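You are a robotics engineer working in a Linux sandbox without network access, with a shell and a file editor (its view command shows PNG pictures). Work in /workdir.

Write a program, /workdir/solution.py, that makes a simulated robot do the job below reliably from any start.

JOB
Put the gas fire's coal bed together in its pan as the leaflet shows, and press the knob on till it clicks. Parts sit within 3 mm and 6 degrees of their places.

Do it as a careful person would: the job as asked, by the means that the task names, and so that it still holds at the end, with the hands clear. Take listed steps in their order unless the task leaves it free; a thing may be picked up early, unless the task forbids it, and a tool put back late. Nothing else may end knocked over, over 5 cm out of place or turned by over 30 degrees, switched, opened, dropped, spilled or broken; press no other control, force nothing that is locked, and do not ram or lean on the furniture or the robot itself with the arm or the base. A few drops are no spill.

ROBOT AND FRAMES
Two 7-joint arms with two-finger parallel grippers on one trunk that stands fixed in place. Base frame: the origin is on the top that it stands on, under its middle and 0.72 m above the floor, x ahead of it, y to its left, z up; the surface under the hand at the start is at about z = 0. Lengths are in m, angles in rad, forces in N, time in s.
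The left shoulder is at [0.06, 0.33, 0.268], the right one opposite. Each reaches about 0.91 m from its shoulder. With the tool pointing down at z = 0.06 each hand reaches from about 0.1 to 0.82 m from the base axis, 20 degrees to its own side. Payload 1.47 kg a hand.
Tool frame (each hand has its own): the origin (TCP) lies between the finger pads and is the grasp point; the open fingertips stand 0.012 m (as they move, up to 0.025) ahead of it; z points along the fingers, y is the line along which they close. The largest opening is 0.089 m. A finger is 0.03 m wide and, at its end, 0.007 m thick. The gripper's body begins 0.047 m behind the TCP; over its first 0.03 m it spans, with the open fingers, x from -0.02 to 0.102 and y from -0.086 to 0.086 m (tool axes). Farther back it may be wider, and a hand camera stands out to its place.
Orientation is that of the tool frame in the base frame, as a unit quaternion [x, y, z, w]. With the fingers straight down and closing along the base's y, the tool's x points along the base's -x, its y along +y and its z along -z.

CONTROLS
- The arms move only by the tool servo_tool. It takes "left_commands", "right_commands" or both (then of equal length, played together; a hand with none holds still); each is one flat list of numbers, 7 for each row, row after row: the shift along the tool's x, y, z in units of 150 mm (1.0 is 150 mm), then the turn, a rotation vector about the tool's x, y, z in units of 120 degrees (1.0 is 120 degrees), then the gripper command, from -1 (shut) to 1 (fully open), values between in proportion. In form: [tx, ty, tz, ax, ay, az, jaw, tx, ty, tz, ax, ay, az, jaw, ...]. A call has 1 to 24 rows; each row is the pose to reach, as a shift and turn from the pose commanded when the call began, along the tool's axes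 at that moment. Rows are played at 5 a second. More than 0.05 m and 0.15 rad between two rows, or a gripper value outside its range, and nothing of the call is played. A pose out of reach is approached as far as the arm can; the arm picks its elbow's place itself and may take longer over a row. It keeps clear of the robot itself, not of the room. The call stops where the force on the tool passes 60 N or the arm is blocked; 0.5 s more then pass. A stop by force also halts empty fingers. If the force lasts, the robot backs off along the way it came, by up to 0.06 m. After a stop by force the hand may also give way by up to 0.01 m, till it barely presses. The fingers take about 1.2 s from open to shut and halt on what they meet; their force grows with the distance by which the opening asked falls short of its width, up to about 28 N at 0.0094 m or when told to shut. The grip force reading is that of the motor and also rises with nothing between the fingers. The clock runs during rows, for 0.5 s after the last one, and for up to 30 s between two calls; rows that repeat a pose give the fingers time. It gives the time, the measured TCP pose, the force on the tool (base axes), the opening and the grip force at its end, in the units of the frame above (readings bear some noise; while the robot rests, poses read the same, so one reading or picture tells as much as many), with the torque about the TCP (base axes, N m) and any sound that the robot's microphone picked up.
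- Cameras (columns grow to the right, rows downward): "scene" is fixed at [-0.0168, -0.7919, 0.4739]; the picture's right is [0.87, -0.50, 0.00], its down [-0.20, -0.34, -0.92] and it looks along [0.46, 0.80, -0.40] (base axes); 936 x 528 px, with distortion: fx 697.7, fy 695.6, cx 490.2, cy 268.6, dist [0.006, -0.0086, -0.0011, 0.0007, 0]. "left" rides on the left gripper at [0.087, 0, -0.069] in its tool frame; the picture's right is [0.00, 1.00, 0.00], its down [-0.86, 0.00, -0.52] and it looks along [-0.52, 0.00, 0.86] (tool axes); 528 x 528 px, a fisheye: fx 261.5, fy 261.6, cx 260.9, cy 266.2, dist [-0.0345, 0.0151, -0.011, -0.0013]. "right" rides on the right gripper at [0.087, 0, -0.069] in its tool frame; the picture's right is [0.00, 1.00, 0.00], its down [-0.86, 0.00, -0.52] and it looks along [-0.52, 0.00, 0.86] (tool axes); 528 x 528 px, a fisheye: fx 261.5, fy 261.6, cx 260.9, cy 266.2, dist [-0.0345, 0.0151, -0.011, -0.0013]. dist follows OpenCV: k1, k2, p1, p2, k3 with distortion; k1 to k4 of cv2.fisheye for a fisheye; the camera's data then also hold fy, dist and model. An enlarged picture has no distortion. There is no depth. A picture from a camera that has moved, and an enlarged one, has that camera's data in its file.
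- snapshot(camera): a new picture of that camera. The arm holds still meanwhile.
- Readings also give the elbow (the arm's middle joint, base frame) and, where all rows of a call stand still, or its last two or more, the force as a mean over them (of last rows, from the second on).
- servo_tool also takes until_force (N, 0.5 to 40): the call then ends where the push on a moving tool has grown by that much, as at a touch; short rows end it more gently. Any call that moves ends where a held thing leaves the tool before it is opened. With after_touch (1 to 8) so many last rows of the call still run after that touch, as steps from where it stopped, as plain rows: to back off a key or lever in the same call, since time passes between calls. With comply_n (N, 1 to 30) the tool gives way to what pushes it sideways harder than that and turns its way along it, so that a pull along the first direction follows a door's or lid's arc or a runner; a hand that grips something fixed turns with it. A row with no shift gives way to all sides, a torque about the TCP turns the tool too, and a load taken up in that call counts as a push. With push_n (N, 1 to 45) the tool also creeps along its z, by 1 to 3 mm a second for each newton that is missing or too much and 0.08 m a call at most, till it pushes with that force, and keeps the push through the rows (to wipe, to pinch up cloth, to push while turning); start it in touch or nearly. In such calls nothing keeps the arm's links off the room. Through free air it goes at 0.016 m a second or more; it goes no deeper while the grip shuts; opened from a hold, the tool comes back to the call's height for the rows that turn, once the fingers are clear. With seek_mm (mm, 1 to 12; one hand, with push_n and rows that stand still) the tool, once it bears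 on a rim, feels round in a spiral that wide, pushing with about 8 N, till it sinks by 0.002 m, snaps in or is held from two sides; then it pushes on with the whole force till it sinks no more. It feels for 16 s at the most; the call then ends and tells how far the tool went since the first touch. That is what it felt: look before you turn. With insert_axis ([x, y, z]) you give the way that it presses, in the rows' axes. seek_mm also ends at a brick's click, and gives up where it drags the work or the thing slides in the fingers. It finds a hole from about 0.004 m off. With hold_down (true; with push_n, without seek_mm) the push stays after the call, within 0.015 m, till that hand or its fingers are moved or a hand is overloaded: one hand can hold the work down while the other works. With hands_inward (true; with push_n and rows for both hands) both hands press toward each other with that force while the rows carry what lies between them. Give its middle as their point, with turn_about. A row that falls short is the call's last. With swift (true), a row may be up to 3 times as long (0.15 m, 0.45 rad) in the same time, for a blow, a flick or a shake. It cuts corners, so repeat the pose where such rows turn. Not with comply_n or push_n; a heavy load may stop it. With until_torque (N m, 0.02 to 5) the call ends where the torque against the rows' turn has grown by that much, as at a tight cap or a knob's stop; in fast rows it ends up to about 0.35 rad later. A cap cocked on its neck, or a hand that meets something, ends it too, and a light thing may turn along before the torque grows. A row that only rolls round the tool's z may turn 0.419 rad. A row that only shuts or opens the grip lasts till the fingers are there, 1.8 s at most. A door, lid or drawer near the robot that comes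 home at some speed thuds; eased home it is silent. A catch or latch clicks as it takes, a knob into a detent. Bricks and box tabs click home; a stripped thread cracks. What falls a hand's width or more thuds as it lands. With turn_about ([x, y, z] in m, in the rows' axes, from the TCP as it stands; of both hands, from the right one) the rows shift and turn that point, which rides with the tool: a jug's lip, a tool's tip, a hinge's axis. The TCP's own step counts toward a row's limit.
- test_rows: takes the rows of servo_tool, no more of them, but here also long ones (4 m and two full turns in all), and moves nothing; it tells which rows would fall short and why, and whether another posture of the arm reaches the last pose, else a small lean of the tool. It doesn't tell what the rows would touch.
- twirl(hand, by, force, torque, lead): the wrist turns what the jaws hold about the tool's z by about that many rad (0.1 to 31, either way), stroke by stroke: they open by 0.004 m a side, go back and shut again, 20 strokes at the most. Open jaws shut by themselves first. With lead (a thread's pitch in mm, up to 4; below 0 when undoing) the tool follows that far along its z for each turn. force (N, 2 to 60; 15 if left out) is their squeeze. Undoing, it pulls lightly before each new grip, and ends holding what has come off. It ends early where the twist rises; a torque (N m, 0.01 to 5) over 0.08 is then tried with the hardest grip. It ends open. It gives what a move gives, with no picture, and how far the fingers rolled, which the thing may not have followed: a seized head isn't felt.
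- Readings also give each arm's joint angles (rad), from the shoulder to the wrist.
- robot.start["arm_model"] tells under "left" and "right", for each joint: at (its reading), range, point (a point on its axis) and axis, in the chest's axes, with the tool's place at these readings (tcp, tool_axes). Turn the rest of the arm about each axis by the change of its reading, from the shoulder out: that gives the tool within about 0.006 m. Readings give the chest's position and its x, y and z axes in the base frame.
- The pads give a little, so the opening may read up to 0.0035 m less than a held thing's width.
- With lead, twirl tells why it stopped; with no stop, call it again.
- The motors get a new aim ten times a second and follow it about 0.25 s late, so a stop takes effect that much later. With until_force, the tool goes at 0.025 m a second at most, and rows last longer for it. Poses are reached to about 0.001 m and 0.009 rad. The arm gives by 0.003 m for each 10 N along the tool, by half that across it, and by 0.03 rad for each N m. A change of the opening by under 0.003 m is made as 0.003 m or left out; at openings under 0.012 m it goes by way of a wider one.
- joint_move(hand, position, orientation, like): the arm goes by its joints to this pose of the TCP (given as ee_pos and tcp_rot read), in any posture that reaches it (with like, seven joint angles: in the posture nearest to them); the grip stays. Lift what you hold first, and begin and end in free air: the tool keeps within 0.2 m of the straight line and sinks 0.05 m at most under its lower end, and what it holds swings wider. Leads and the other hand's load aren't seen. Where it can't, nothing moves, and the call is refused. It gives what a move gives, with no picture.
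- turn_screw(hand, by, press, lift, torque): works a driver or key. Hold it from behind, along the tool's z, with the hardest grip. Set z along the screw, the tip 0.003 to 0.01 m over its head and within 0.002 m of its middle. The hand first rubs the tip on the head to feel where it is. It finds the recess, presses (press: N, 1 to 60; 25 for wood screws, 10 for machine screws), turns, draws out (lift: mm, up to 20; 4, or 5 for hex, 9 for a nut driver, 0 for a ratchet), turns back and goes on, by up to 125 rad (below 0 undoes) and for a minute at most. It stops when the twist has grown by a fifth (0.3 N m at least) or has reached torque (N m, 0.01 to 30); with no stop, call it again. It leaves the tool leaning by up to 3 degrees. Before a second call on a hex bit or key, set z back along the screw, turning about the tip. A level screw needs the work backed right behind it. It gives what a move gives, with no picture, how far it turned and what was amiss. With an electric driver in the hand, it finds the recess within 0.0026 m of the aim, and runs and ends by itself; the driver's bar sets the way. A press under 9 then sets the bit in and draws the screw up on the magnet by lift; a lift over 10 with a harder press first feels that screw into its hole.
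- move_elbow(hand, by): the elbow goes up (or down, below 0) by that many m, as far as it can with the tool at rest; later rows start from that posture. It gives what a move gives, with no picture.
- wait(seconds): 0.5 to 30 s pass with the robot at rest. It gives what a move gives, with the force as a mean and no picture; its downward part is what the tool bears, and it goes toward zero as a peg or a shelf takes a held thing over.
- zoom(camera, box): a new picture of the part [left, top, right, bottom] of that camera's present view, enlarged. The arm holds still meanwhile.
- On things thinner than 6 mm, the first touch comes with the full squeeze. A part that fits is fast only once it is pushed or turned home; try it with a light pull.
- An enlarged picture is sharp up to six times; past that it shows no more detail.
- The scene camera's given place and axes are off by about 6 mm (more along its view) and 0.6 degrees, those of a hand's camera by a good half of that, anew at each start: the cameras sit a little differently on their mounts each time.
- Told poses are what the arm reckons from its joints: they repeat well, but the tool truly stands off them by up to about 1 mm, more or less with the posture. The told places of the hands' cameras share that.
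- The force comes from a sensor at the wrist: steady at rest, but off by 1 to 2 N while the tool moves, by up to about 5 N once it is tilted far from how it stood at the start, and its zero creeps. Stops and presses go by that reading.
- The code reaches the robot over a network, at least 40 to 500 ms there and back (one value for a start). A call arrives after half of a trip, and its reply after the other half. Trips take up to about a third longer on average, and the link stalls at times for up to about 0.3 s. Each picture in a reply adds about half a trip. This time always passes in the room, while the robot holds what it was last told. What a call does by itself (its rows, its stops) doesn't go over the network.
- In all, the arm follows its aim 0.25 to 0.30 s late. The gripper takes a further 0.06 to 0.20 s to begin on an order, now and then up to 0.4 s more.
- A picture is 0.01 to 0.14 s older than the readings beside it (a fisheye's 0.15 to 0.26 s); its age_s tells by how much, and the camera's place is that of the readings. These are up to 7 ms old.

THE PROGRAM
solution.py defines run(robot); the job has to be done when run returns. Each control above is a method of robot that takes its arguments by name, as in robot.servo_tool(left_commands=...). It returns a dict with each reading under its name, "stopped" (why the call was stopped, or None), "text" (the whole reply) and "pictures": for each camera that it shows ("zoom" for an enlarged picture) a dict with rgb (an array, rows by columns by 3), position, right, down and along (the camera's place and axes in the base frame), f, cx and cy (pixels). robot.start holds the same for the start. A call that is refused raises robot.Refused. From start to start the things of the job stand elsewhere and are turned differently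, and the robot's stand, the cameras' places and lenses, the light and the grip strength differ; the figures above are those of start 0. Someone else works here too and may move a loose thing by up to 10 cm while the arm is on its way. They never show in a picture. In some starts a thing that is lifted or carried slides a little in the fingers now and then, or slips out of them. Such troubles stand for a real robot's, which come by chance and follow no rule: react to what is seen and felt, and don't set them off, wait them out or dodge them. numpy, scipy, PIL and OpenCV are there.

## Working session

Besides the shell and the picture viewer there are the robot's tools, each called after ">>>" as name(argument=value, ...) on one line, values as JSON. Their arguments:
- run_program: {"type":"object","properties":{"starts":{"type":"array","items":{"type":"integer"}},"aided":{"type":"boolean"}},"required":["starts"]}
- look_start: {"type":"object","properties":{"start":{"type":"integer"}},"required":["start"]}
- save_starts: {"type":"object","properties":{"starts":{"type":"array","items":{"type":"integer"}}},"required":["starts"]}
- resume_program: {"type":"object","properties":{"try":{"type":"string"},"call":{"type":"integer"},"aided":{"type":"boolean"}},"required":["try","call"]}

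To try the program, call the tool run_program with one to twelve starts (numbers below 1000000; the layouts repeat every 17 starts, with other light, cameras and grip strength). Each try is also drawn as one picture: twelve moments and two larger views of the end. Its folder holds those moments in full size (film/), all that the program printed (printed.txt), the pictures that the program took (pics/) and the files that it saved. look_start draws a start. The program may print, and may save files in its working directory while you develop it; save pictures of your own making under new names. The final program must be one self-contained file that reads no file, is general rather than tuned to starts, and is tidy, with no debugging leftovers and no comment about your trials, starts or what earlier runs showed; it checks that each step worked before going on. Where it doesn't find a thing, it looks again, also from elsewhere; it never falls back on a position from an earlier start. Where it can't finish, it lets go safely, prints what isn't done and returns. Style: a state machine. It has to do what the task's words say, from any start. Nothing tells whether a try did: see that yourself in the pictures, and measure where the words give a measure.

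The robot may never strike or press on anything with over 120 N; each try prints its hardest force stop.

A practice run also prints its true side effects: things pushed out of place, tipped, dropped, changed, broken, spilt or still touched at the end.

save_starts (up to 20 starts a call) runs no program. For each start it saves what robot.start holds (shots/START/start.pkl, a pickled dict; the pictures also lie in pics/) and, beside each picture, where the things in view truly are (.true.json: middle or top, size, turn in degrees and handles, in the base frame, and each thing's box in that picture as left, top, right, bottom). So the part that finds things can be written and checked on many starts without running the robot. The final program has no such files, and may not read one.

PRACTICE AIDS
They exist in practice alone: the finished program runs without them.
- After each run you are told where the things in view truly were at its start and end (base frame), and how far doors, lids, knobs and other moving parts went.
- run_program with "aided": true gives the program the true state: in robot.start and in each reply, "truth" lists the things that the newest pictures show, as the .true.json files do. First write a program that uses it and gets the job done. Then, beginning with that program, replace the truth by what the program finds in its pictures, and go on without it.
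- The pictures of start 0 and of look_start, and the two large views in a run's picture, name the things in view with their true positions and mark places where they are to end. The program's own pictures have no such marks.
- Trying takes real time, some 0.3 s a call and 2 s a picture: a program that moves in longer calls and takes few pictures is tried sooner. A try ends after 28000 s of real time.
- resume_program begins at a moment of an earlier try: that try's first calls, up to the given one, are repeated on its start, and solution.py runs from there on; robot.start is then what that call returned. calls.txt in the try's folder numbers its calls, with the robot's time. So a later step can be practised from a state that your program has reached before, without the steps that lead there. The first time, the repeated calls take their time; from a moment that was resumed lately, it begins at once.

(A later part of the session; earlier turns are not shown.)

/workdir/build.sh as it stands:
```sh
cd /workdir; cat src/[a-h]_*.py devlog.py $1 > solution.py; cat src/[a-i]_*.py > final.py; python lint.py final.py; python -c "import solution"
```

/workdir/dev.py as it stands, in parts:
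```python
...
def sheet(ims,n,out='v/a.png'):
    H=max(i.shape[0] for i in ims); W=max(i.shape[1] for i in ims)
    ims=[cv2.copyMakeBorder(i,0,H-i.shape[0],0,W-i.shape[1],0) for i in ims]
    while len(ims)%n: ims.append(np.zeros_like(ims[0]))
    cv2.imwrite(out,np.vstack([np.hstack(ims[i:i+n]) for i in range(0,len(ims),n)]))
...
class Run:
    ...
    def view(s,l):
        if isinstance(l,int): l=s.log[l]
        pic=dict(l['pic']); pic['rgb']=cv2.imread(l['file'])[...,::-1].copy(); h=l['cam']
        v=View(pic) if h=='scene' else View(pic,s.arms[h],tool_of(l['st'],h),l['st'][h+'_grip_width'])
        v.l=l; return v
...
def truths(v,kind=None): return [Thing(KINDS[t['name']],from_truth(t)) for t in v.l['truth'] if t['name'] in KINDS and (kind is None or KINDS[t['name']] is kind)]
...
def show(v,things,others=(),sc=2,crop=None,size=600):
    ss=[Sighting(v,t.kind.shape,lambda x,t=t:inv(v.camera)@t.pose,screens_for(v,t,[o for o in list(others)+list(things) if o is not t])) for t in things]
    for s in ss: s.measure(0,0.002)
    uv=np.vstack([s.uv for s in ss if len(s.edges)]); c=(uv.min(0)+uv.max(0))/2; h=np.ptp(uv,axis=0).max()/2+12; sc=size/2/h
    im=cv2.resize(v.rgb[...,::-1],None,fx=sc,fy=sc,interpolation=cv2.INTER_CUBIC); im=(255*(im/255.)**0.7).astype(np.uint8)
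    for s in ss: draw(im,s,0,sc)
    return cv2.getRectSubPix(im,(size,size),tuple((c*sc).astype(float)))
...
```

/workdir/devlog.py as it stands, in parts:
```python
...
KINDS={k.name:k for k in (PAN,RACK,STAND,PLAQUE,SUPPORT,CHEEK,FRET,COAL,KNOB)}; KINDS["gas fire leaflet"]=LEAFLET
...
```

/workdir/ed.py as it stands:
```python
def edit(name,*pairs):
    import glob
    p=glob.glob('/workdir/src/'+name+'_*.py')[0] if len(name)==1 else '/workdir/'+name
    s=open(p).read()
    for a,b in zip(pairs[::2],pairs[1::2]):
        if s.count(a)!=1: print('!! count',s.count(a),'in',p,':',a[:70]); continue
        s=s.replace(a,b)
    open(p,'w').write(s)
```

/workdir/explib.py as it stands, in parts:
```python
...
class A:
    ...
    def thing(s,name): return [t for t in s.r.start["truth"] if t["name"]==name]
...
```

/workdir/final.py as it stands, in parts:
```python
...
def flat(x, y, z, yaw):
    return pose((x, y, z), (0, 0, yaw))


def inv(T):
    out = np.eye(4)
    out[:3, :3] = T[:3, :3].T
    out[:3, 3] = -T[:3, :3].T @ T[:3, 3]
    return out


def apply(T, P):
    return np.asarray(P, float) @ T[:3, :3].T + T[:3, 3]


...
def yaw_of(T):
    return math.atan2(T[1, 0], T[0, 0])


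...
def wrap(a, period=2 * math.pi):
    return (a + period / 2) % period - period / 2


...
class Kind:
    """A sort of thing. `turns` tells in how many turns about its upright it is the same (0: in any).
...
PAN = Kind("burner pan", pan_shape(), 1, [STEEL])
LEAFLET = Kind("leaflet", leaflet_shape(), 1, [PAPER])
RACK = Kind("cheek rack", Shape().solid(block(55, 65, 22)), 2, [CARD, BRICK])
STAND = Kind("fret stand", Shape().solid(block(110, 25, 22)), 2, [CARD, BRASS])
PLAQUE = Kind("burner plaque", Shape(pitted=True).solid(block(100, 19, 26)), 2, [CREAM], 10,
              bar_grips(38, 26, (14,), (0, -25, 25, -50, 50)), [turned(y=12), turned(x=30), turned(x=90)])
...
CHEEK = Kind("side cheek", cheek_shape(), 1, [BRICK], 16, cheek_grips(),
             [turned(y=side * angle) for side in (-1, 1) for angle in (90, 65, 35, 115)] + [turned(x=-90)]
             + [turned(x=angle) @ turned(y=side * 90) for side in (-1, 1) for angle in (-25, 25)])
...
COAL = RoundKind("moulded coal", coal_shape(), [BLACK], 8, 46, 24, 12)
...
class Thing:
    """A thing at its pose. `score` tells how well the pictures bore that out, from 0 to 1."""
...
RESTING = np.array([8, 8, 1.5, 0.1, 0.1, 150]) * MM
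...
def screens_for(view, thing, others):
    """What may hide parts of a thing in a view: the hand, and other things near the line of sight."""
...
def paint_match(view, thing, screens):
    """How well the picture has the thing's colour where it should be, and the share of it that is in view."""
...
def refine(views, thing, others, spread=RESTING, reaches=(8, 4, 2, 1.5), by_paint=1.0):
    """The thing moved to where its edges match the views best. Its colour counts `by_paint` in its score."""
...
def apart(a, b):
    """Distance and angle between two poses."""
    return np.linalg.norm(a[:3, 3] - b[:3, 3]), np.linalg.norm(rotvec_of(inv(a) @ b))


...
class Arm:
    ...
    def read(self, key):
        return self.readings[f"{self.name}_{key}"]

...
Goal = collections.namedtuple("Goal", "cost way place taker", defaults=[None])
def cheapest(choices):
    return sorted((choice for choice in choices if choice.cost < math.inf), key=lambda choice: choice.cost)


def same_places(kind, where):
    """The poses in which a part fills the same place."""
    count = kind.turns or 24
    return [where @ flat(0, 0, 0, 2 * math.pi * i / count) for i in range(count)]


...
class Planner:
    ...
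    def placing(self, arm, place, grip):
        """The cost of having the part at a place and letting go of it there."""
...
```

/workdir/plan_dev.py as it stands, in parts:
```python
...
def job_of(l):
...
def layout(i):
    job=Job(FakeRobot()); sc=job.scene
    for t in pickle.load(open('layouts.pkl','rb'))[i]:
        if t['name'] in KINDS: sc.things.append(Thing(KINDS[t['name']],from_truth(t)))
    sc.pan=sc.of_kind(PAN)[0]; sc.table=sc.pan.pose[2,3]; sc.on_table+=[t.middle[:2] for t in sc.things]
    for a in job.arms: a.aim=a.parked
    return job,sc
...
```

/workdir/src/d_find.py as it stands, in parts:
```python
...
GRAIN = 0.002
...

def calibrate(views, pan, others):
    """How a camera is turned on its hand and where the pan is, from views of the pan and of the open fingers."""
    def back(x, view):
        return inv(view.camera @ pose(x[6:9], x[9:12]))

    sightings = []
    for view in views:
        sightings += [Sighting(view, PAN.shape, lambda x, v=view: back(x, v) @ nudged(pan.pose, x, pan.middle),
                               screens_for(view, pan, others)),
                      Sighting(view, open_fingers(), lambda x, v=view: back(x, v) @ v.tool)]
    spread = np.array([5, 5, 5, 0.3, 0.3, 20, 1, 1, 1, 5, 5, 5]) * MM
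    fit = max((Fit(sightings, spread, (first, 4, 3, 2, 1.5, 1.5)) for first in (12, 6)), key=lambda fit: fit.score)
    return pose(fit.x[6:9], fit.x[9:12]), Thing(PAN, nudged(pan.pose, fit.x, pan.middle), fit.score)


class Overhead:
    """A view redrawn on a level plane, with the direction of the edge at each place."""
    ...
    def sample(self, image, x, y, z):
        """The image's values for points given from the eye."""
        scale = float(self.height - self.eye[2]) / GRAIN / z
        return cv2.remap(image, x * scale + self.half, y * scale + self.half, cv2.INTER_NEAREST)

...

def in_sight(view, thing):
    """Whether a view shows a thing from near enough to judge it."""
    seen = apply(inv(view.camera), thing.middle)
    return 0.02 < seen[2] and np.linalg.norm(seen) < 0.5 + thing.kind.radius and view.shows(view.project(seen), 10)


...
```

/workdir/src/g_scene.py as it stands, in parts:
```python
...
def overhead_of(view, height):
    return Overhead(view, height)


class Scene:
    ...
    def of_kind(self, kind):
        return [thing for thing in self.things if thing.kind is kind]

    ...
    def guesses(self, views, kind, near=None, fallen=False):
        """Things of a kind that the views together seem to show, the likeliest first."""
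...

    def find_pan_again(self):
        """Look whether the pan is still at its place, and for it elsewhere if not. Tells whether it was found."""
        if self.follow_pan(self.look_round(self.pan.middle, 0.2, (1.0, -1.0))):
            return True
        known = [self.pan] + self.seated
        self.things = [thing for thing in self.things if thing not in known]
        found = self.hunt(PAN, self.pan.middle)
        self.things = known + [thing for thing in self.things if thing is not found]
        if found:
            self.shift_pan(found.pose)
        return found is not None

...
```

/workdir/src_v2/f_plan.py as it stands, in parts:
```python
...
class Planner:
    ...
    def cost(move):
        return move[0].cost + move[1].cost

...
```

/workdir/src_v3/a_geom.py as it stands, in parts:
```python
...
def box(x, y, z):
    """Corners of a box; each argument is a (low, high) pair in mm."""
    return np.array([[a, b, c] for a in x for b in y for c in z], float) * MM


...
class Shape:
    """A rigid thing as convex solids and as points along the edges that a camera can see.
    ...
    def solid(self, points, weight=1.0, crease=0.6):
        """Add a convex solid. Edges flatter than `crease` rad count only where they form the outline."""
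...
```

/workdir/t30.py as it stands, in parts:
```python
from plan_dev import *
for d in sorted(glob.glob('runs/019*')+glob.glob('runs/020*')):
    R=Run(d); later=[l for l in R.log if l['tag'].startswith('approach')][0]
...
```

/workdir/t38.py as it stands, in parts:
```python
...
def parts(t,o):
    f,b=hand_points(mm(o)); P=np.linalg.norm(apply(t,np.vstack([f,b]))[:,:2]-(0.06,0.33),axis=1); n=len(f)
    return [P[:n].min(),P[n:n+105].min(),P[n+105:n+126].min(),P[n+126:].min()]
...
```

```bash
cd /workdir && python - <<'E'
from ed import edit
edit('d','''def in_sight(view, thing):''','''def table_edge(overheads, height, side):
    """The nearest long straight edge of the table to one side, as a frame whose y points off the table; or None."""
    asides, yaws, ahead = np.arange(0.38, 1.0, GRAIN), np.radians(np.arange(-25, 25, 0.4)), np.linspace(0.1, 0.7, 50)
    x = np.broadcast_to(ahead, (len(asides), len(ahead)))
    scores = []
    for yaw in yaws:
        y = side * asides[:, None] + (x - ahead.mean()) * math.tan(yaw)
        found = sum(each.sample(each.edges, *map(np.float32, (x - each.eye[0], y - each.eye[1], height - each.eye[2])))
                    for each in overheads).sum(axis=1)
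        scores.append(-found[:, :2] @ (math.cos(2 * yaw), math.sin(2 * yaw)) / np.maximum(found[:, 2], len(ahead)))
    best, turn = np.max(scores, axis=0), np.argmax(scores, axis=0)
    nearest = np.argmax(best > max(0.55, 0.8 * best.max()))
    if best[nearest] > 0.55:
        return flat(ahead.mean(), side * asides[nearest], height, yaws[turn[nearest]] + (side < 0) * math.pi)
    return None


def in_sight(view, thing):''')
E
cat > t44.py <<'E'
from plan_dev import *
import inspect,time
src=open('src/d_find.py').read(); s=src[src.index('def table_edge'):src.index('def in_sight')].replace('    if best[nearest] > 0.55:','    LAST[:]=[best,asides,nearest]\n    if best[nearest] > 0.55:'); LAST=[]; exec(s)
L=pickle.load(open('layouts.pkl','rb'))
for d in sorted(glob.glob('runs/037*')+glob.glob('runs/030*')+glob.glob('runs/027*')+glob.glob('runs/020*')):
    R=Run(d); ls=[l for l in R.log if l['tag'] in('find_pan','calibrate')]; l=[l for l in R.log if l['tag'] not in('find_pan','calibrate')][0]
    for h in R.arms: R.arms[h].mount=l['mounts'][h]
    vs=[R.view(x) for x in ls]; t0=time.time(); ov=[Overhead(v,l['table']) for v in vs]; out=[]
    tr=[t for x in ls for t in x['truth']]
    for side in(1,-1):
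        T=table_edge(ov,l['table'],side); best,asides,n=LAST
        if T is None: out.append('None %.2f'%best.max()); continue
        own=max(apply(inv(T),t['centre'])[1] for t in tr if t['name'] in KINDS); oth=min([(round(apply(inv(T),t['centre'])[1],3),t['name']) for t in tr if t['name'] not in KINDS and side*t['centre'][1]>0])
        out.append('y %.3f yaw %.1f sc %.2f max %.2f inner %.2f own %.3f other %.3f'%(T[1,3],math.degrees(wrap(yaw_of(T),math.pi)),best[n],best.max(),best[:max(1,n-12)].max(),own,oth[0]))
    print(d[5:],int(d.split('start')[1])%17,' | '.join(out),'%.1fs'%(time.time()-t0))
E
python t44.py
```

```text
020_start115 13 y 0.800 yaw 2.2 sc 0.76 max 0.88 inner 0.40 own -0.130 other 0.089 | y -0.388 yaw 2.2 sc 0.85 max 0.96 inner 0.34 own -0.271 other 0.193 1.5s
020_start128 9 y 0.848 yaw 11.4 sc 0.65 max 0.74 inner 0.37 own -0.167 other 0.069 | y -0.380 yaw 11.0 sc 0.94 max 0.94 inner 0.94 own -0.273 other 0.180 1.4sTraceback (most recent call last):
  File "/workdir/t44.py", line 13, in <module>
    own=max(apply(inv(T),t['centre'])[1] for t in tr if t['name'] in KINDS); oth=min([(round(apply(inv(T),t['centre'])[1],3),t['name']) for t in tr if t['name'] not in KINDS and side*t['centre'][1]>0])
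                                                                                 ~~~^^^^^^^^^^^^^^^^^^^^^^^^^^^^^^^^^^^^^^^^^^^^^^^^^^^^^^^^^^^^^^^^^^^^^^^^^^^^^^^^^^^^^^^^^^^^^^^^^^^^^^^^^^^^^^^^^^^^^
ValueError: min() iterable argument is empty
```

```bash
cd /workdir && python - <<'E'
from ed import edit
edit('d','np.arange(0.38, 1.0, GRAIN)','np.arange(0.34, 1.0, GRAIN)',"(x - ahead.mean()) * math.tan(yaw)","x * math.tan(yaw)","flat(ahead.mean(), side","flat(0, side")
E
sed -i "s/and side\*t\['centre'\]\[1\]>0\])/and side*t['centre'][1]>0]+[(9,'')])/" t44.py; python t44.py
```

```text
020_start115 13 y 0.770 yaw 5.4 sc 0.75 max 0.88 inner 0.40 own -0.135 other 0.083 | y -0.390 yaw -0.6 sc 0.77 max 0.96 inner 0.35 own -0.284 other 0.180 1.5s
020_start128 9 y 0.748 yaw 16.2 sc 0.60 max 0.74 inner 0.37 own -0.153 other 0.066 | y -0.444 yaw 9.8 sc 0.79 max 0.96 inner 0.48 own -0.272 other 0.181 1.5s
020_start129 10 y 0.784 yaw -1.0 sc 0.82 max 1.00 inner 0.50 own -0.166 other 9.000 | y -0.368 yaw -7.8 sc 0.78 max 0.97 inner 0.36 own -0.237 other 0.188 1.4s
020_start130 11 y 0.730 yaw -4.2 sc 0.81 max 0.96 inner 0.43 own -0.184 other 0.062 | y -0.444 yaw -9.4 sc 0.74 max 0.88 inner 0.41 own -0.281 other 0.184 1.4s
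020_start131 12 y 0.736 yaw 7.4 sc 0.77 max 0.93 inner 0.36 own -0.196 other 0.063 | y -0.430 yaw 1.4 sc 0.79 max 0.97 inner 0.49 own -0.210 other 0.183 2.1s
020_start133 14 y 0.588 yaw -1.0 sc 0.73 max 0.91 inner 0.41 own -0.167 other 0.058 | y -0.576 yaw -6.6 sc 0.79 max 0.96 inner 0.41 own -0.192 other 0.186 1.4s
020_start134 15 y 0.610 yaw -0.2 sc 0.76 max 0.95 inner 0.44 own -0.137 other 0.062 | y -0.552 yaw -5.8 sc 0.75 max 0.94 inner 0.40 own -0.139 other 0.187 1.4s
020_start135 16 y 0.786 yaw 3.4 sc 0.72 max 0.87 inner 0.36 own -0.140 other 0.076 | y -0.378 yaw -2.6 sc 0.79 max 0.96 inner 0.34 own -0.303 other 0.183 1.4s
020_start136 0 y 0.616 yaw 11.0 sc 0.78 max 0.94 inner 0.47 own -0.159 other 0.066 | y -0.550 yaw 4.6 sc 0.77 max 0.93 inner 0.49 own -0.152 other 0.184 1.4s
020_start137 1 y 0.786 yaw -4.2 sc 0.59 max 0.73 inner 0.46 own -0.172 other 9.000 | y -0.366 yaw -12.2 sc 0.75 max 0.93 inner 0.32 own -0.253 other 0.186 1.4s
020_start138 2 y 0.568 yaw 10.6 sc 0.79 max 0.95 inner 0.42 own -0.160 other 0.063 | y -0.600 yaw 4.6 sc 0.75 max 0.93 inner 0.54 own -0.148 other 0.186 1.4s
020_start139 3 y 0.640 yaw -2.6 sc 0.78 max 0.94 inner 0.39 own -0.175 other 0.060 | y -0.522 yaw -9.0 sc 0.73 max 0.90 inner 0.36 own -0.134 other 0.187 1.4s
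027_start128 9 y 0.748 yaw 16.2 sc 0.61 max 0.74 inner 0.37 own -0.153 other 0.066 | y -0.444 yaw 9.8 sc 0.79 max 0.96 inner 0.47 own -0.272 other 0.181 1.3s
027_start131 12 y 0.736 yaw 7.4 sc 0.79 max 0.93 inner 0.36 own -0.196 other 0.063 | y -0.430 yaw 1.4 sc 0.79 max 0.97 inner 0.49 own -0.210 other 0.183 2.2s
027_start147 11 y 0.728 yaw -3.8 sc 0.75 max 0.92 inner 0.41 own -0.184 other 0.061 | y -0.442 yaw -9.4 sc 0.74 max 0.89 inner 0.41 own -0.279 other 0.186 1.4s
027_start148 12 y 0.740 yaw 7.0 sc 0.80 max 0.95 inner 0.36 own -0.198 other 0.061 | y -0.428 yaw 1.4 sc 0.77 max 0.94 inner 0.47 own -0.208 other 0.185 1.3s
027_start149 13 y 0.776 yaw 5.0 sc 0.76 max 0.89 inner 0.37 own -0.139 other 0.079 | y -0.392 yaw -0.2 sc 0.81 max 0.96 inner 0.34 own -0.281 other 0.182 2.1s
027_start150 14 y 0.588 yaw -1.0 sc 0.77 max 0.95 inner 0.41 own -0.167 other 0.058 | y -0.572 yaw -7.0 sc 0.79 max 0.98 inner 0.39 own -0.190 other 0.189 1.5s
027_start151 15 y 0.610 yaw 0.2 sc 0.76 max 0.94 inner 0.40 own -0.139 other 0.058 | y -0.554 yaw -5.8 sc 0.77 max 0.95 inner 0.40 own -0.141 other 0.185 1.4s
027_start152 16 y 0.792 yaw 2.2 sc 0.80 max 0.95 inner 0.39 own -0.140 other 0.079 | y -0.378 yaw -2.6 sc 0.81 max 0.97 inner 0.36 own -0.303 other 0.183 1.5s
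030_start149 13 y 0.776 yaw 5.0 sc 0.73 max 0.89 inner 0.41 own -0.139 other 0.079 | y -0.392 yaw -0.6 sc 0.81 max 0.96 inner 0.35 own -0.285 other 0.178 1.4s
030_start153 0 y 0.622 yaw 10.6 sc 0.79 max 0.94 inner 0.43 own -0.163 other 0.063 | y -0.552 yaw 5.0 sc 0.80 max 0.97 inner 0.48 own -0.152 other 0.184 1.5s
030_start162 9 y 0.756 yaw 15.0 sc 0.62 max 0.75 inner 0.36 own -0.160 other 0.064 | y -0.446 yaw 10.2 sc 0.78 max 0.96 inner 0.47 own -0.270 other 0.183 1.3s
030_start163 10 y 0.788 yaw -1.4 sc 0.61 max 0.76 inner 0.39 own -0.167 other 9.000 | y -0.372 yaw -7.8 sc 0.79 max 0.97 inner 0.33 own -0.241 other 0.184 1.4s
030_start165 12 y 0.726 yaw 8.6 sc 0.78 max 0.96 inner 0.41 own -0.191 other 0.065 | y -0.430 yaw 1.4 sc 0.81 max 0.99 inner 0.54 own -0.210 other 0.183 1.4s
030_start166 13 y 0.774 yaw 5.4 sc 0.74 max 0.89 inner 0.41 own -0.139 other 0.061 | y -0.388 yaw -0.6 sc 0.79 max 0.96 inner 0.33 own -0.282 other 0.182 1.4s
037_start154 1 y 0.800 yaw -5.8 sc 0.68 max 0.83 inner 0.46 own -0.173 other 0.059 | y -0.368 yaw -11.8 sc 0.76 max 0.94 inner 0.32 own -0.254 other 0.186 1.4s
037_start155 2 y 0.574 yaw 9.8 sc 0.78 max 0.92 inner 0.43 own -0.163 other 0.063 | y -0.600 yaw 4.2 sc 0.76 max 0.95 inner 0.53 own -0.150 other 0.183 1.4s
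037_start156 3 y 0.644 yaw -3.0 sc 0.81 max 0.96 inner 0.41 own -0.177 other 0.060 | y -0.528 yaw -8.2 sc 0.76 max 0.91 inner 0.34 own -0.138 other 0.187 1.5s
037_start157 4 y 0.780 yaw -6.2 sc 0.78 max 0.93 inner 0.44 own -0.157 other 9.000 | y -0.392 yaw -12.2 sc 0.73 max 0.91 inner 0.43 own -0.294 other 0.187 2.3s
037_start158 5 y 0.396 yaw -1.0 sc 0.83 max 0.97 inner 0.34 own -0.171 other 0.061 | y -0.768 yaw -6.6 sc 0.76 max 0.93 inner 0.31 own -0.213 other 9.000 1.4s
037_start159 6 y 0.576 yaw 1.0 sc 0.80 max 0.97 inner 0.43 own -0.169 other 0.058 | y -0.586 yaw -5.0 sc 0.81 max 0.98 inner 0.47 own -0.133 other 0.184 1.4s
037_start160 7 y 0.584 yaw -4.2 sc 0.82 max 0.97 inner 0.45 own -0.158 other 0.057 | y -0.582 yaw -11.0 sc 0.73 max 0.91 inner 0.39 own -0.158 other 0.184 1.4s
037_start161 8 y 0.550 yaw 10.6 sc 0.74 max 0.90 inner 0.36 own -0.179 other 0.061 | y -0.624 yaw 4.6 sc 0.73 max 0.87 inner 0.43 own -0.266 other 0.184 1.4s
037_start163 10 y 0.792 yaw -1.8 sc 0.64 max 0.79 inner 0.42 own -0.169 other 9.000 | y -0.372 yaw -7.8 sc 0.79 max 0.97 inner 0.33 own -0.241 other 0.184 1.4s
037_start164 11 y 0.726 yaw -3.8 sc 0.76 max 0.94 inner 0.46 own -0.182 other 0.063 | y -0.442 yaw -9.4 sc 0.77 max 0.90 inner 0.43 own -0.279 other 0.186 1.5s
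037_start167 14 y 0.588 yaw -1.0 sc 0.71 max 0.87 inner 0.41 own -0.167 other 0.058 | y -0.576 yaw -6.6 sc 0.82 max 0.98 inner 0.42 own -0.192 other 0.188 1.4s
037_start168 15 y 0.612 yaw 0.2 sc 0.71 max 0.89 inner 0.39 own -0.141 other 0.056 | y -0.554 yaw -5.8 sc 0.77 max 0.94 inner 0.42 own -0.141 other 0.185 1.4s
```

```bash
cd /workdir && python - <<'E'
from ed import edit
edit('d','''    nearest = np.argmax(best > max(0.55, 0.8 * best.max()))
    if best[nearest] > 0.55:
''','''    nearest = np.argmax(best > max(0.62, 0.8 * best.max()))
    nearest += best[nearest:nearest + 14].argmax()
    if best[nearest] > 0.62:
''')
edit('f','''

@functools.lru_cache(maxsize=None)
def hand_kind(''','''
# The room to leave to whatever stands beyond a side edge of the table.
BEYOND = Kind("things beyond the table", Shape().solid(box((-900, 900), (15, 500), (-50, 180)), 0.0))


@functools.lru_cache(maxsize=None)
def hand_kind(''')
edit('g','''        self.pan, self.table, self.ground = None, 0.0, None
''','''        self.pan, self.table, self.ground, self.beyond = None, 0.0, None, []
''',
'''self.things + self.robot_parts if other''','''self.things + self.robot_parts + self.beyond if other''',
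'''    def within_reach(self, points):''','''    def find_table_edges(self, views):
        overheads = [overhead_of(view, self.table) for view in views]
        edges = [table_edge(overheads, self.table, side) for side in (1, -1)]
        self.beyond = [Thing(BEYOND, edge) for edge in edges if edge is not None]

    def within_reach(self, points):''')
edit('h','''        for kind in [RACK, STAND] + parts:''','''        scene.find_table_edges(self.views)
        for kind in [RACK, STAND] + parts:''')
edit('f','''    def seatings(self, arm, grip):
        """A coal fits in any turn, but is put as the leaflet draws it wherever that can be done."""
        places = [] if self.seat is None else same_places(self.kind, self.seat)
        return cheapest(Goal(self.placing(arm, place, grip) + 12 * (turn > 0 and self.kind is COAL), "seat", place)
                        for turn, place in enumerate(places))
''','''    @functools.cached_property
    def places(self):
        """The ways in which the part fits its seat, each with a cost.

        A coal is best put as the leaflet draws it, and a bar is best turned the shorter way, clockwise if in doubt."""
        def second_best(place):
            if self.kind.turns == 2:
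                return math.cos(yaw_of(place) - yaw_of(self.thing.pose) + math.pi / 4) < 0
            return self.kind is COAL and apart(place, self.seat)[1] > 0.1

        places = [] if self.seat is None else same_places(self.kind, self.seat)
        return [(place, 12.0 * second_best(place)) for place in places]

    def seatings(self, arm, grip):
        return cheapest(Goal(self.placing(arm, place, grip) + cost, "seat", place) for place, cost in self.places)
''')
E
sed -i 's/0.55:/0.62:/g' t44.py; python t44.py | tail -18;  sed -n 75,160p src/a_geom.py
```

```text
030_start149 13 y 0.802 yaw 2.6 sc 0.87 max 0.89 inner 0.73 own -0.150 other 0.069 | y -0.408 yaw 2.2 sc 0.96 max 0.96 inner 0.57 own -0.274 other 0.188 1.6s
030_start153 0 y 0.648 yaw 7.4 sc 0.94 max 0.94 inner 0.79 own -0.172 other 0.058 | y -0.568 yaw 7.4 sc 0.97 max 0.97 inner 0.64 own -0.154 other 0.191 1.5s
030_start162 9 y 0.770 yaw 13.0 sc 0.75 max 0.75 inner 0.46 own -0.171 other 0.060 | y -0.460 yaw 12.2 sc 0.96 max 0.96 inner 0.56 own -0.263 other 0.189 1.3s
030_start163 10 y 0.812 yaw -3.8 sc 0.74 max 0.76 inner 0.59 own -0.175 other 9.000 | y -0.390 yaw -5.0 sc 0.97 max 0.97 inner 0.59 own -0.236 other 0.190 1.6s
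030_start165 12 y 0.752 yaw 5.0 sc 0.96 max 0.96 inner 0.78 own -0.202 other 0.063 | y -0.446 yaw 4.2 sc 0.99 max 0.99 inner 0.69 own -0.219 other 0.192 1.5s
030_start166 13 y 0.796 yaw 3.0 sc 0.89 max 0.89 inner 0.63 own -0.147 other 0.058 | y -0.404 yaw 1.8 sc 0.96 max 0.96 inner 0.56 own -0.275 other 0.189 1.5s
037_start154 1 y 0.818 yaw -8.6 sc 0.83 max 0.83 inner 0.61 own -0.169 other 0.071 | y -0.384 yaw -10.2 sc 0.94 max 0.94 inner 0.52 own -0.268 other 0.183 1.6s
037_start155 2 y 0.594 yaw 7.4 sc 0.92 max 0.92 inner 0.66 own -0.173 other 0.060 | y -0.614 yaw 5.8 sc 0.95 max 0.95 inner 0.64 own -0.156 other 0.183 1.5s
037_start156 3 y 0.660 yaw -5.0 sc 0.96 max 0.96 inner 0.61 own -0.185 other 0.062 | y -0.554 yaw -5.8 sc 0.90 max 0.91 inner 0.76 own -0.156 other 0.178 1.6s
037_start157 4 y 0.796 yaw -8.6 sc 0.93 max 0.93 inner 0.63 own -0.153 other 9.000 | y -0.410 yaw -10.2 sc 0.91 max 0.91 inner 0.61 own -0.307 other 0.185 2.5s
037_start158 5 y 0.414 yaw -3.4 sc 0.97 max 0.97 inner 0.61 own -0.178 other 0.065 | y -0.780 yaw -5.0 sc 0.93 max 0.93 inner 0.44 own -0.219 other 9.000 1.6s
037_start159 6 y 0.586 yaw -0.2 sc 0.97 max 0.97 inner 0.53 own -0.174 other 0.059 | y -0.598 yaw -3.8 sc 0.98 max 0.98 inner 0.58 own -0.140 other 0.182 1.6s
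037_start160 7 y 0.604 yaw -7.4 sc 0.97 max 0.97 inner 0.68 own -0.157 other 0.068 | y -0.606 yaw -7.0 sc 0.91 max 0.91 inner 0.70 own -0.171 other 0.189 1.5s
037_start161 8 y 0.576 yaw 7.4 sc 0.90 max 0.90 inner 0.74 own -0.191 other 0.056 | y -0.636 yaw 5.8 sc 0.87 max 0.87 inner 0.54 own -0.270 other 0.183 1.5s
037_start163 10 y 0.814 yaw -4.2 sc 0.75 max 0.79 inner 0.61 own -0.174 other 9.000 | y -0.390 yaw -5.0 sc 0.97 max 0.97 inner 0.58 own -0.236 other 0.190 1.6s
037_start164 11 y 0.742 yaw -6.2 sc 0.94 max 0.94 inner 0.63 own -0.186 other 0.069 | y -0.454 yaw -8.2 sc 0.90 max 0.90 inner 0.55 own -0.281 other 0.183 1.5s
037_start167 14 y 0.606 yaw -3.0 sc 0.87 max 0.87 inner 0.60 own -0.175 other 0.058 | y -0.588 yaw -5.4 sc 0.98 max 0.98 inner 0.58 own -0.200 other 0.186 1.7s
037_start168 15 y 0.630 yaw -1.8 sc 0.89 max 0.89 inner 0.57 own -0.147 other 0.055 | y -0.576 yaw -3.4 sc 0.94 max 0.94 inner 0.72 own -0.151 other 0.182 1.5s
def nudged(T, x, about):
    """T shifted by x[:3] and turned by x[3:6] about a point, all in the frame that T is given in."""
    return pose(about + x[:3], x[3:6]) @ shifted(T, -about)


def mm(length):
    return round(length / MM)


def unit(v):
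    v = np.asarray(v, float)
    return v / (np.linalg.norm(v, axis=-1, keepdims=True) + 1e-12)


# ---------------------------------------------------------------- shapes

def box(x, y, z):
    """Corners of a box; each argument is a (low, high) pair in mm."""
    return np.array([[a, b, c] for a in x for b in y for c in z], float) * MM


def ring(radius, z, x=0.0, y=0.0, n=24):
    a = np.arange(n) * 2 * math.pi / n
    return np.c_[x + radius * np.cos(a), y + radius * np.sin(a), np.full(n, float(z))] * MM


def rectangle(x, y, z):
    return np.array([[x[0], y[0], z], [x[1], y[0], z], [x[1], y[1], z], [x[0], y[1], z]], float) * MM


class Shape:
    """A rigid thing as convex solids and as points along the edges that a camera can see.

    A `pitted` one has many small dark holes in its faces; glare hides some of the edges of a `shiny` one."""

    def __init__(self, spacing=3.0, pitted=False, shiny=False):
        self.spacing, self.pitted, self.shiny = spacing * MM, pitted, shiny
        self.solids = []
        self.corners = np.zeros((0, 3))
        self.edges = np.zeros((0, 14))

    def edge(self, a, b, face_a, face_b, outline_only, weight):
        length = np.linalg.norm(b - a)
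        n = max(1, round(length / self.spacing))
        t = (np.arange(n)[:, None] + 0.5) / n
        rest = np.r_[(b - a) / length, face_a, face_b, outline_only, weight * min(1.0, length / self.spacing)]
        self.edges = np.vstack([self.edges, np.c_[a + t * (b - a), np.tile(rest, (n, 1))]])

    def solid(self, points, weight=1.0, crease=0.6):
        """Add a convex solid. Edges flatter than `crease` rad count only where they form the outline."""
        hull = ConvexHull(points)
        self.solids.append((points[hull.vertices], np.unique(hull.equations.round(7), axis=0)))
        self.corners = np.vstack([self.corners, points[hull.vertices]])
        for i, (triangle, others) in enumerate(zip(hull.simplices, hull.neighbors)):
            for k, j in enumerate(others):
                face_a, face_b = hull.equations[i, :3], hull.equations[j, :3]
                if j > i and face_a @ face_b < 0.9999 and weight > 0:
                    a, b = points[np.delete(triangle, k)]
                    self.edge(a, b, face_a, face_b, face_a @ face_b > math.cos(crease), weight)
        return self

    def mark(self, points, weight=1.0, pocket=False):
        """Add a closed line on a top face. The rim of a pocket counts only where it hides the pocket's wall."""
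        for a, b in zip(points, np.roll(points, -1, axis=0)):
            wall = unit(np.cross(UP, b - a))
            wall *= np.sign(wall @ (points.mean(axis=0) - a))
            self.edge(a, b, UP, wall if pocket else UP, pocket, weight)
        return self

    def depth_of(self, points):
        """How deep each point (own frame) lies inside the solids; below 0 outside."""
        return np.max([-(points @ planes[:, :3].T + planes[:, 3]).max(axis=1) for _, planes in self.solids], axis=0)

    def hides(self, eye, points, grow=0.0):
        """Which points (own frame) are hidden from the eye by the solids, grown by so many m."""
        hidden = np.zeros(len(points), bool)
        for _, planes in self.solids:
            at_eye = planes[:, :3] @ eye + planes[:, 3] - grow
            at_point = points @ planes[:, :3].T + planes[:, 3] - grow
            with np.errstate(divide="ignore", invalid="ignore"):
                cut = at_eye / (at_eye - at_point)
            enter = np.where((at_eye > 0) & (at_point <= 0), cut, 0.0).max(axis=1)
            leave = np.where((at_eye <= 0) & (at_point > 0), cut, 1.0).min(axis=1)
            hidden |= (enter < leave) & ~((at_eye > 0) & (at_point > 0)).any(axis=1)
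        return hidden
```

```bash
cd /workdir && cat > t43.py <<'E'
from plan_dev import *
ims=[]
for d,ns in (('037_start159',(67,78)),('037_start168',(67,78))):
    R=Run(d); ls=[l for l in R.log if ns[0]<l['n']<=ns[1]]
    for h in R.arms: R.arms[h].mount=ls[-1]['mounts'][h]
    vs=[R.view(l) for l in ls]; t=truths(vs[0],RACK)[0]; print([x for x in vs[0].l['truth'] if x['name']=='cheek rack'])
    t=refine(vs,t,[],RESTING,(4,2,1.5),0); print(t.score,[paint_match(v,t,screens_for(v,t,[])) for v in vs], refine(vs,t,truths(vs[0],CHEEK),RESTING,(4,2,1.5),0.6).score)
    ims+=[show(v,[t],size=450) for v in vs[:2]]
sheet(ims,2)
E
python t43.py
```

```text
[{'name': 'cheek rack', 'centre': [0.221, -0.444, 0.004], 'size': [0.11, 0.13, 0.022], 'yaw': -118.0, 'tilt': 0, 'foot_top_z': [-0.007, 0.015]}]
0.5008324491499541 [(0.9347569835687484, 1.0), (0.9538202219099272, 1.0)] 0.7439657384261332
[{'name': 'cheek rack', 'centre': [0.315, -0.414, 0.007], 'size': [0.11, 0.13, 0.022], 'yaw': -87.0, 'tilt': 0, 'foot_top_z': [-0.004, 0.018]}]
0.4951196250347857 [(0.973455567848712, 1.0), (0.9554090689206716, 1.0)] 0.7993724476088022
```

```bash
cd /workdir && cat > t45.py <<'E'
from plan_dev import *
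ds=sorted(glob.glob('runs/037*')+glob.glob('runs/030*'))[int(sys.argv[1])::2]
for d in ds:
    R=Run(d); ls=[l for l in R.log if l['tag'] in('find_pan','calibrate')]; l=[l for l in R.log if l['tag'] not in('find_pan','calibrate')][0]
    job,sc,_=job_of(l); sc.things=[t for t in sc.things if t.kind in(PAN,LEAFLET)]
    for h in R.arms: R.arms[h].mount=l['mounts'][h]
    vs=[R.view(x) for x in ls]; sc.find_table_edges(vs); tr=[t for x in ls for t in x['truth']]; out=[]
    for k in (PLAQUE,RACK,STAND):
        g=sc.guesses(vs,k); ok=lambda t:any(KINDS.get(x['name']) is k and np.linalg.norm(t.middle-x['centre'])<0.05 for x in tr)
        out.append('%s %s true %.2f false %.2f'%(k.name,ok(g[0]),max([t.score for t in g if ok(t)]+[0]),max([t.score for t in g if not ok(t)]+[0])))
    print(d[5:],' | '.join(out),flush=True)
E
(python t45.py 0 > b1.txt & python t45.py 1 > b2.txt; wait); cat b1.txt b2.txt
```

```text
030_start149 burner plaque True true 0.72 false 0.36 | cheek rack True true 0.46 false 0.34 | fret stand True true 0.49 false 0.46
030_start162 burner plaque True true 0.71 false 0.00 | cheek rack True true 0.41 false 0.36 | fret stand True true 0.66 false 0.45
030_start165 burner plaque True true 0.75 false 0.00 | cheek rack True true 0.61 false 0.30 | fret stand True true 0.74 false 0.50
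037_start154 burner plaque True true 0.75 false 0.31 | cheek rack True true 0.62 false 0.34 | fret stand True true 0.66 false 0.48
037_start156 burner plaque True true 0.79 false 0.34 | cheek rack True true 0.64 false 0.39 | fret stand True true 0.68 false 0.47
037_start158 burner plaque True true 0.61 false 0.28 | cheek rack True true 0.52 false 0.33 | fret stand True true 0.68 false 0.39
037_start160 burner plaque True true 0.70 false 0.32 | cheek rack True true 0.54 false 0.39 | fret stand True true 0.58 false 0.41
037_start163 burner plaque True true 0.79 false 0.39 | cheek rack True true 0.54 false 0.43 | fret stand True true 0.68 false 0.50
037_start167 burner plaque True true 0.72 false 0.29 | cheek rack True true 0.50 false 0.31 | fret stand True true 0.61 false 0.44
030_start153 burner plaque True true 0.75 false 0.00 | cheek rack True true 0.57 false 0.44 | fret stand True true 0.60 false 0.47
030_start163 burner plaque True true 0.80 false 0.37 | cheek rack True true 0.53 false 0.43 | fret stand True true 0.68 false 0.50
030_start166 burner plaque True true 0.76 false 0.00 | cheek rack True true 0.62 false 0.36 | fret stand True true 0.67 false 0.46
037_start155 burner plaque True true 0.65 false 0.39 | cheek rack True true 0.60 false 0.32 | fret stand True true 0.52 false 0.37
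037_start157 burner plaque True true 0.72 false 0.32 | cheek rack True true 0.56 false 0.27 | fret stand True true 0.69 false 0.47
037_start159 burner plaque True true 0.72 false 0.29 | cheek rack True true 0.67 false 0.38 | fret stand True true 0.50 false 0.43
037_start161 burner plaque True true 0.74 false 0.00 | cheek rack True true 0.51 false 0.27 | fret stand True true 0.58 false 0.47
037_start164 burner plaque True true 0.69 false 0.31 | cheek rack True true 0.49 false 0.35 | fret stand True true 0.65 false 0.41
037_start168 burner plaque True true 0.65 false 0.00 | cheek rack True true 0.52 false 0.00 | fret stand True true 0.64 false 0.38
```

```bash
cd /workdir && python - <<'E'
from ed import edit
edit('g','''        return [Thing(kind, thing.pose @ place) for thing in self.of_kind(holder) for place in places] + seeds
''','''        holders = [thing for thing in self.things + self.ruled_out if thing.kind is holder]
        return [Thing(kind, thing.pose @ place) for thing in holders for place in places] + seeds
''',
'''        large = kind in (PAN, LEAFLET)
''','''        large, holder = kind in (PAN, LEAFLET), kind in (RACK, STAND)
''','''itertools.islice(fresh, 3)''','''itertools.islice(fresh, 1 if holder else 3)''',
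'''                if kind not in (RACK, STAND):
''','''                if not holder:
''')
edit('h','''        for kind in [RACK, STAND] + parts:''','''        for kind in parts[:2] + [STAND, RACK] + parts[2:]:''')
E
cat drop.py; sed -i 's/^SALT *= *2/SALT=3/' drop.py; sh build.sh drop.py; head -5 drop.py
```

```text
SALT,CHANCE=2,dict(plaque=0.3,support=0.3,cheek=0.4,fret=0.6,coal=0.3,knob=0.5)
_D={}
def _drop_hook(job,name,state):
    if "rng" not in _D:
        _D.update(rng=np.random.default_rng([SALT]+[abs(int(x*1e4)) for x in job.robot.start["left_ee_pos"]+job.robot.start["right_ee_pos"]]),done=set(),row=None)
        play=Arm.play
        def dropping(arm,poses,**k):
            if _D["row"] is None or not arm.load: return play(arm,poses,**k)
            row,_D["row"]=_D["row"],None
            play(arm,poses[:row],**k)
            say("    DROP",arm.load.kind.name,"row %d of %d"%(row,len(poses)),"at",(apply(arm.tool@arm.in_hand,arm.load.kind.middle)*1000).round(),"call",job.robot.n)
            arm.grip(arm.opening+0.007); arm.move(raised(arm.aim,0.03)); arm.grip(0.0); return False
        Arm.play=dropping
    if name=="lift" and state.__name__=="carry" and job.step is not None and job.step not in _D["done"]:
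        _D["done"].add(job.step); u,share=_D["rng"].uniform(size=2)
        if u<CHANCE[job.part.kind.name.split()[-1]]: _D["row"]=1+int(share*8)
HOOKS.append(_drop_hook)

SALT,CHANCE=2,dict(plaque=0.3,support=0.3,cheek=0.4,fret=0.6,coal=0.3,knob=0.5)
_D={}
def _drop_hook(job,name,state):
    if "rng" not in _D:
```

```bash
cd /workdir && sed -i 's/^SALT,CHANCE=2,.*/SALT,CHANCE=3,dict(plaque=0.3,support=0.3,cheek=0.3,fret=0.4,coal=0.2,knob=0.4)/; s/int(share\*8)/int(share*6)/' drop.py; sh build.sh drop.py
```

```text
(no output)
```

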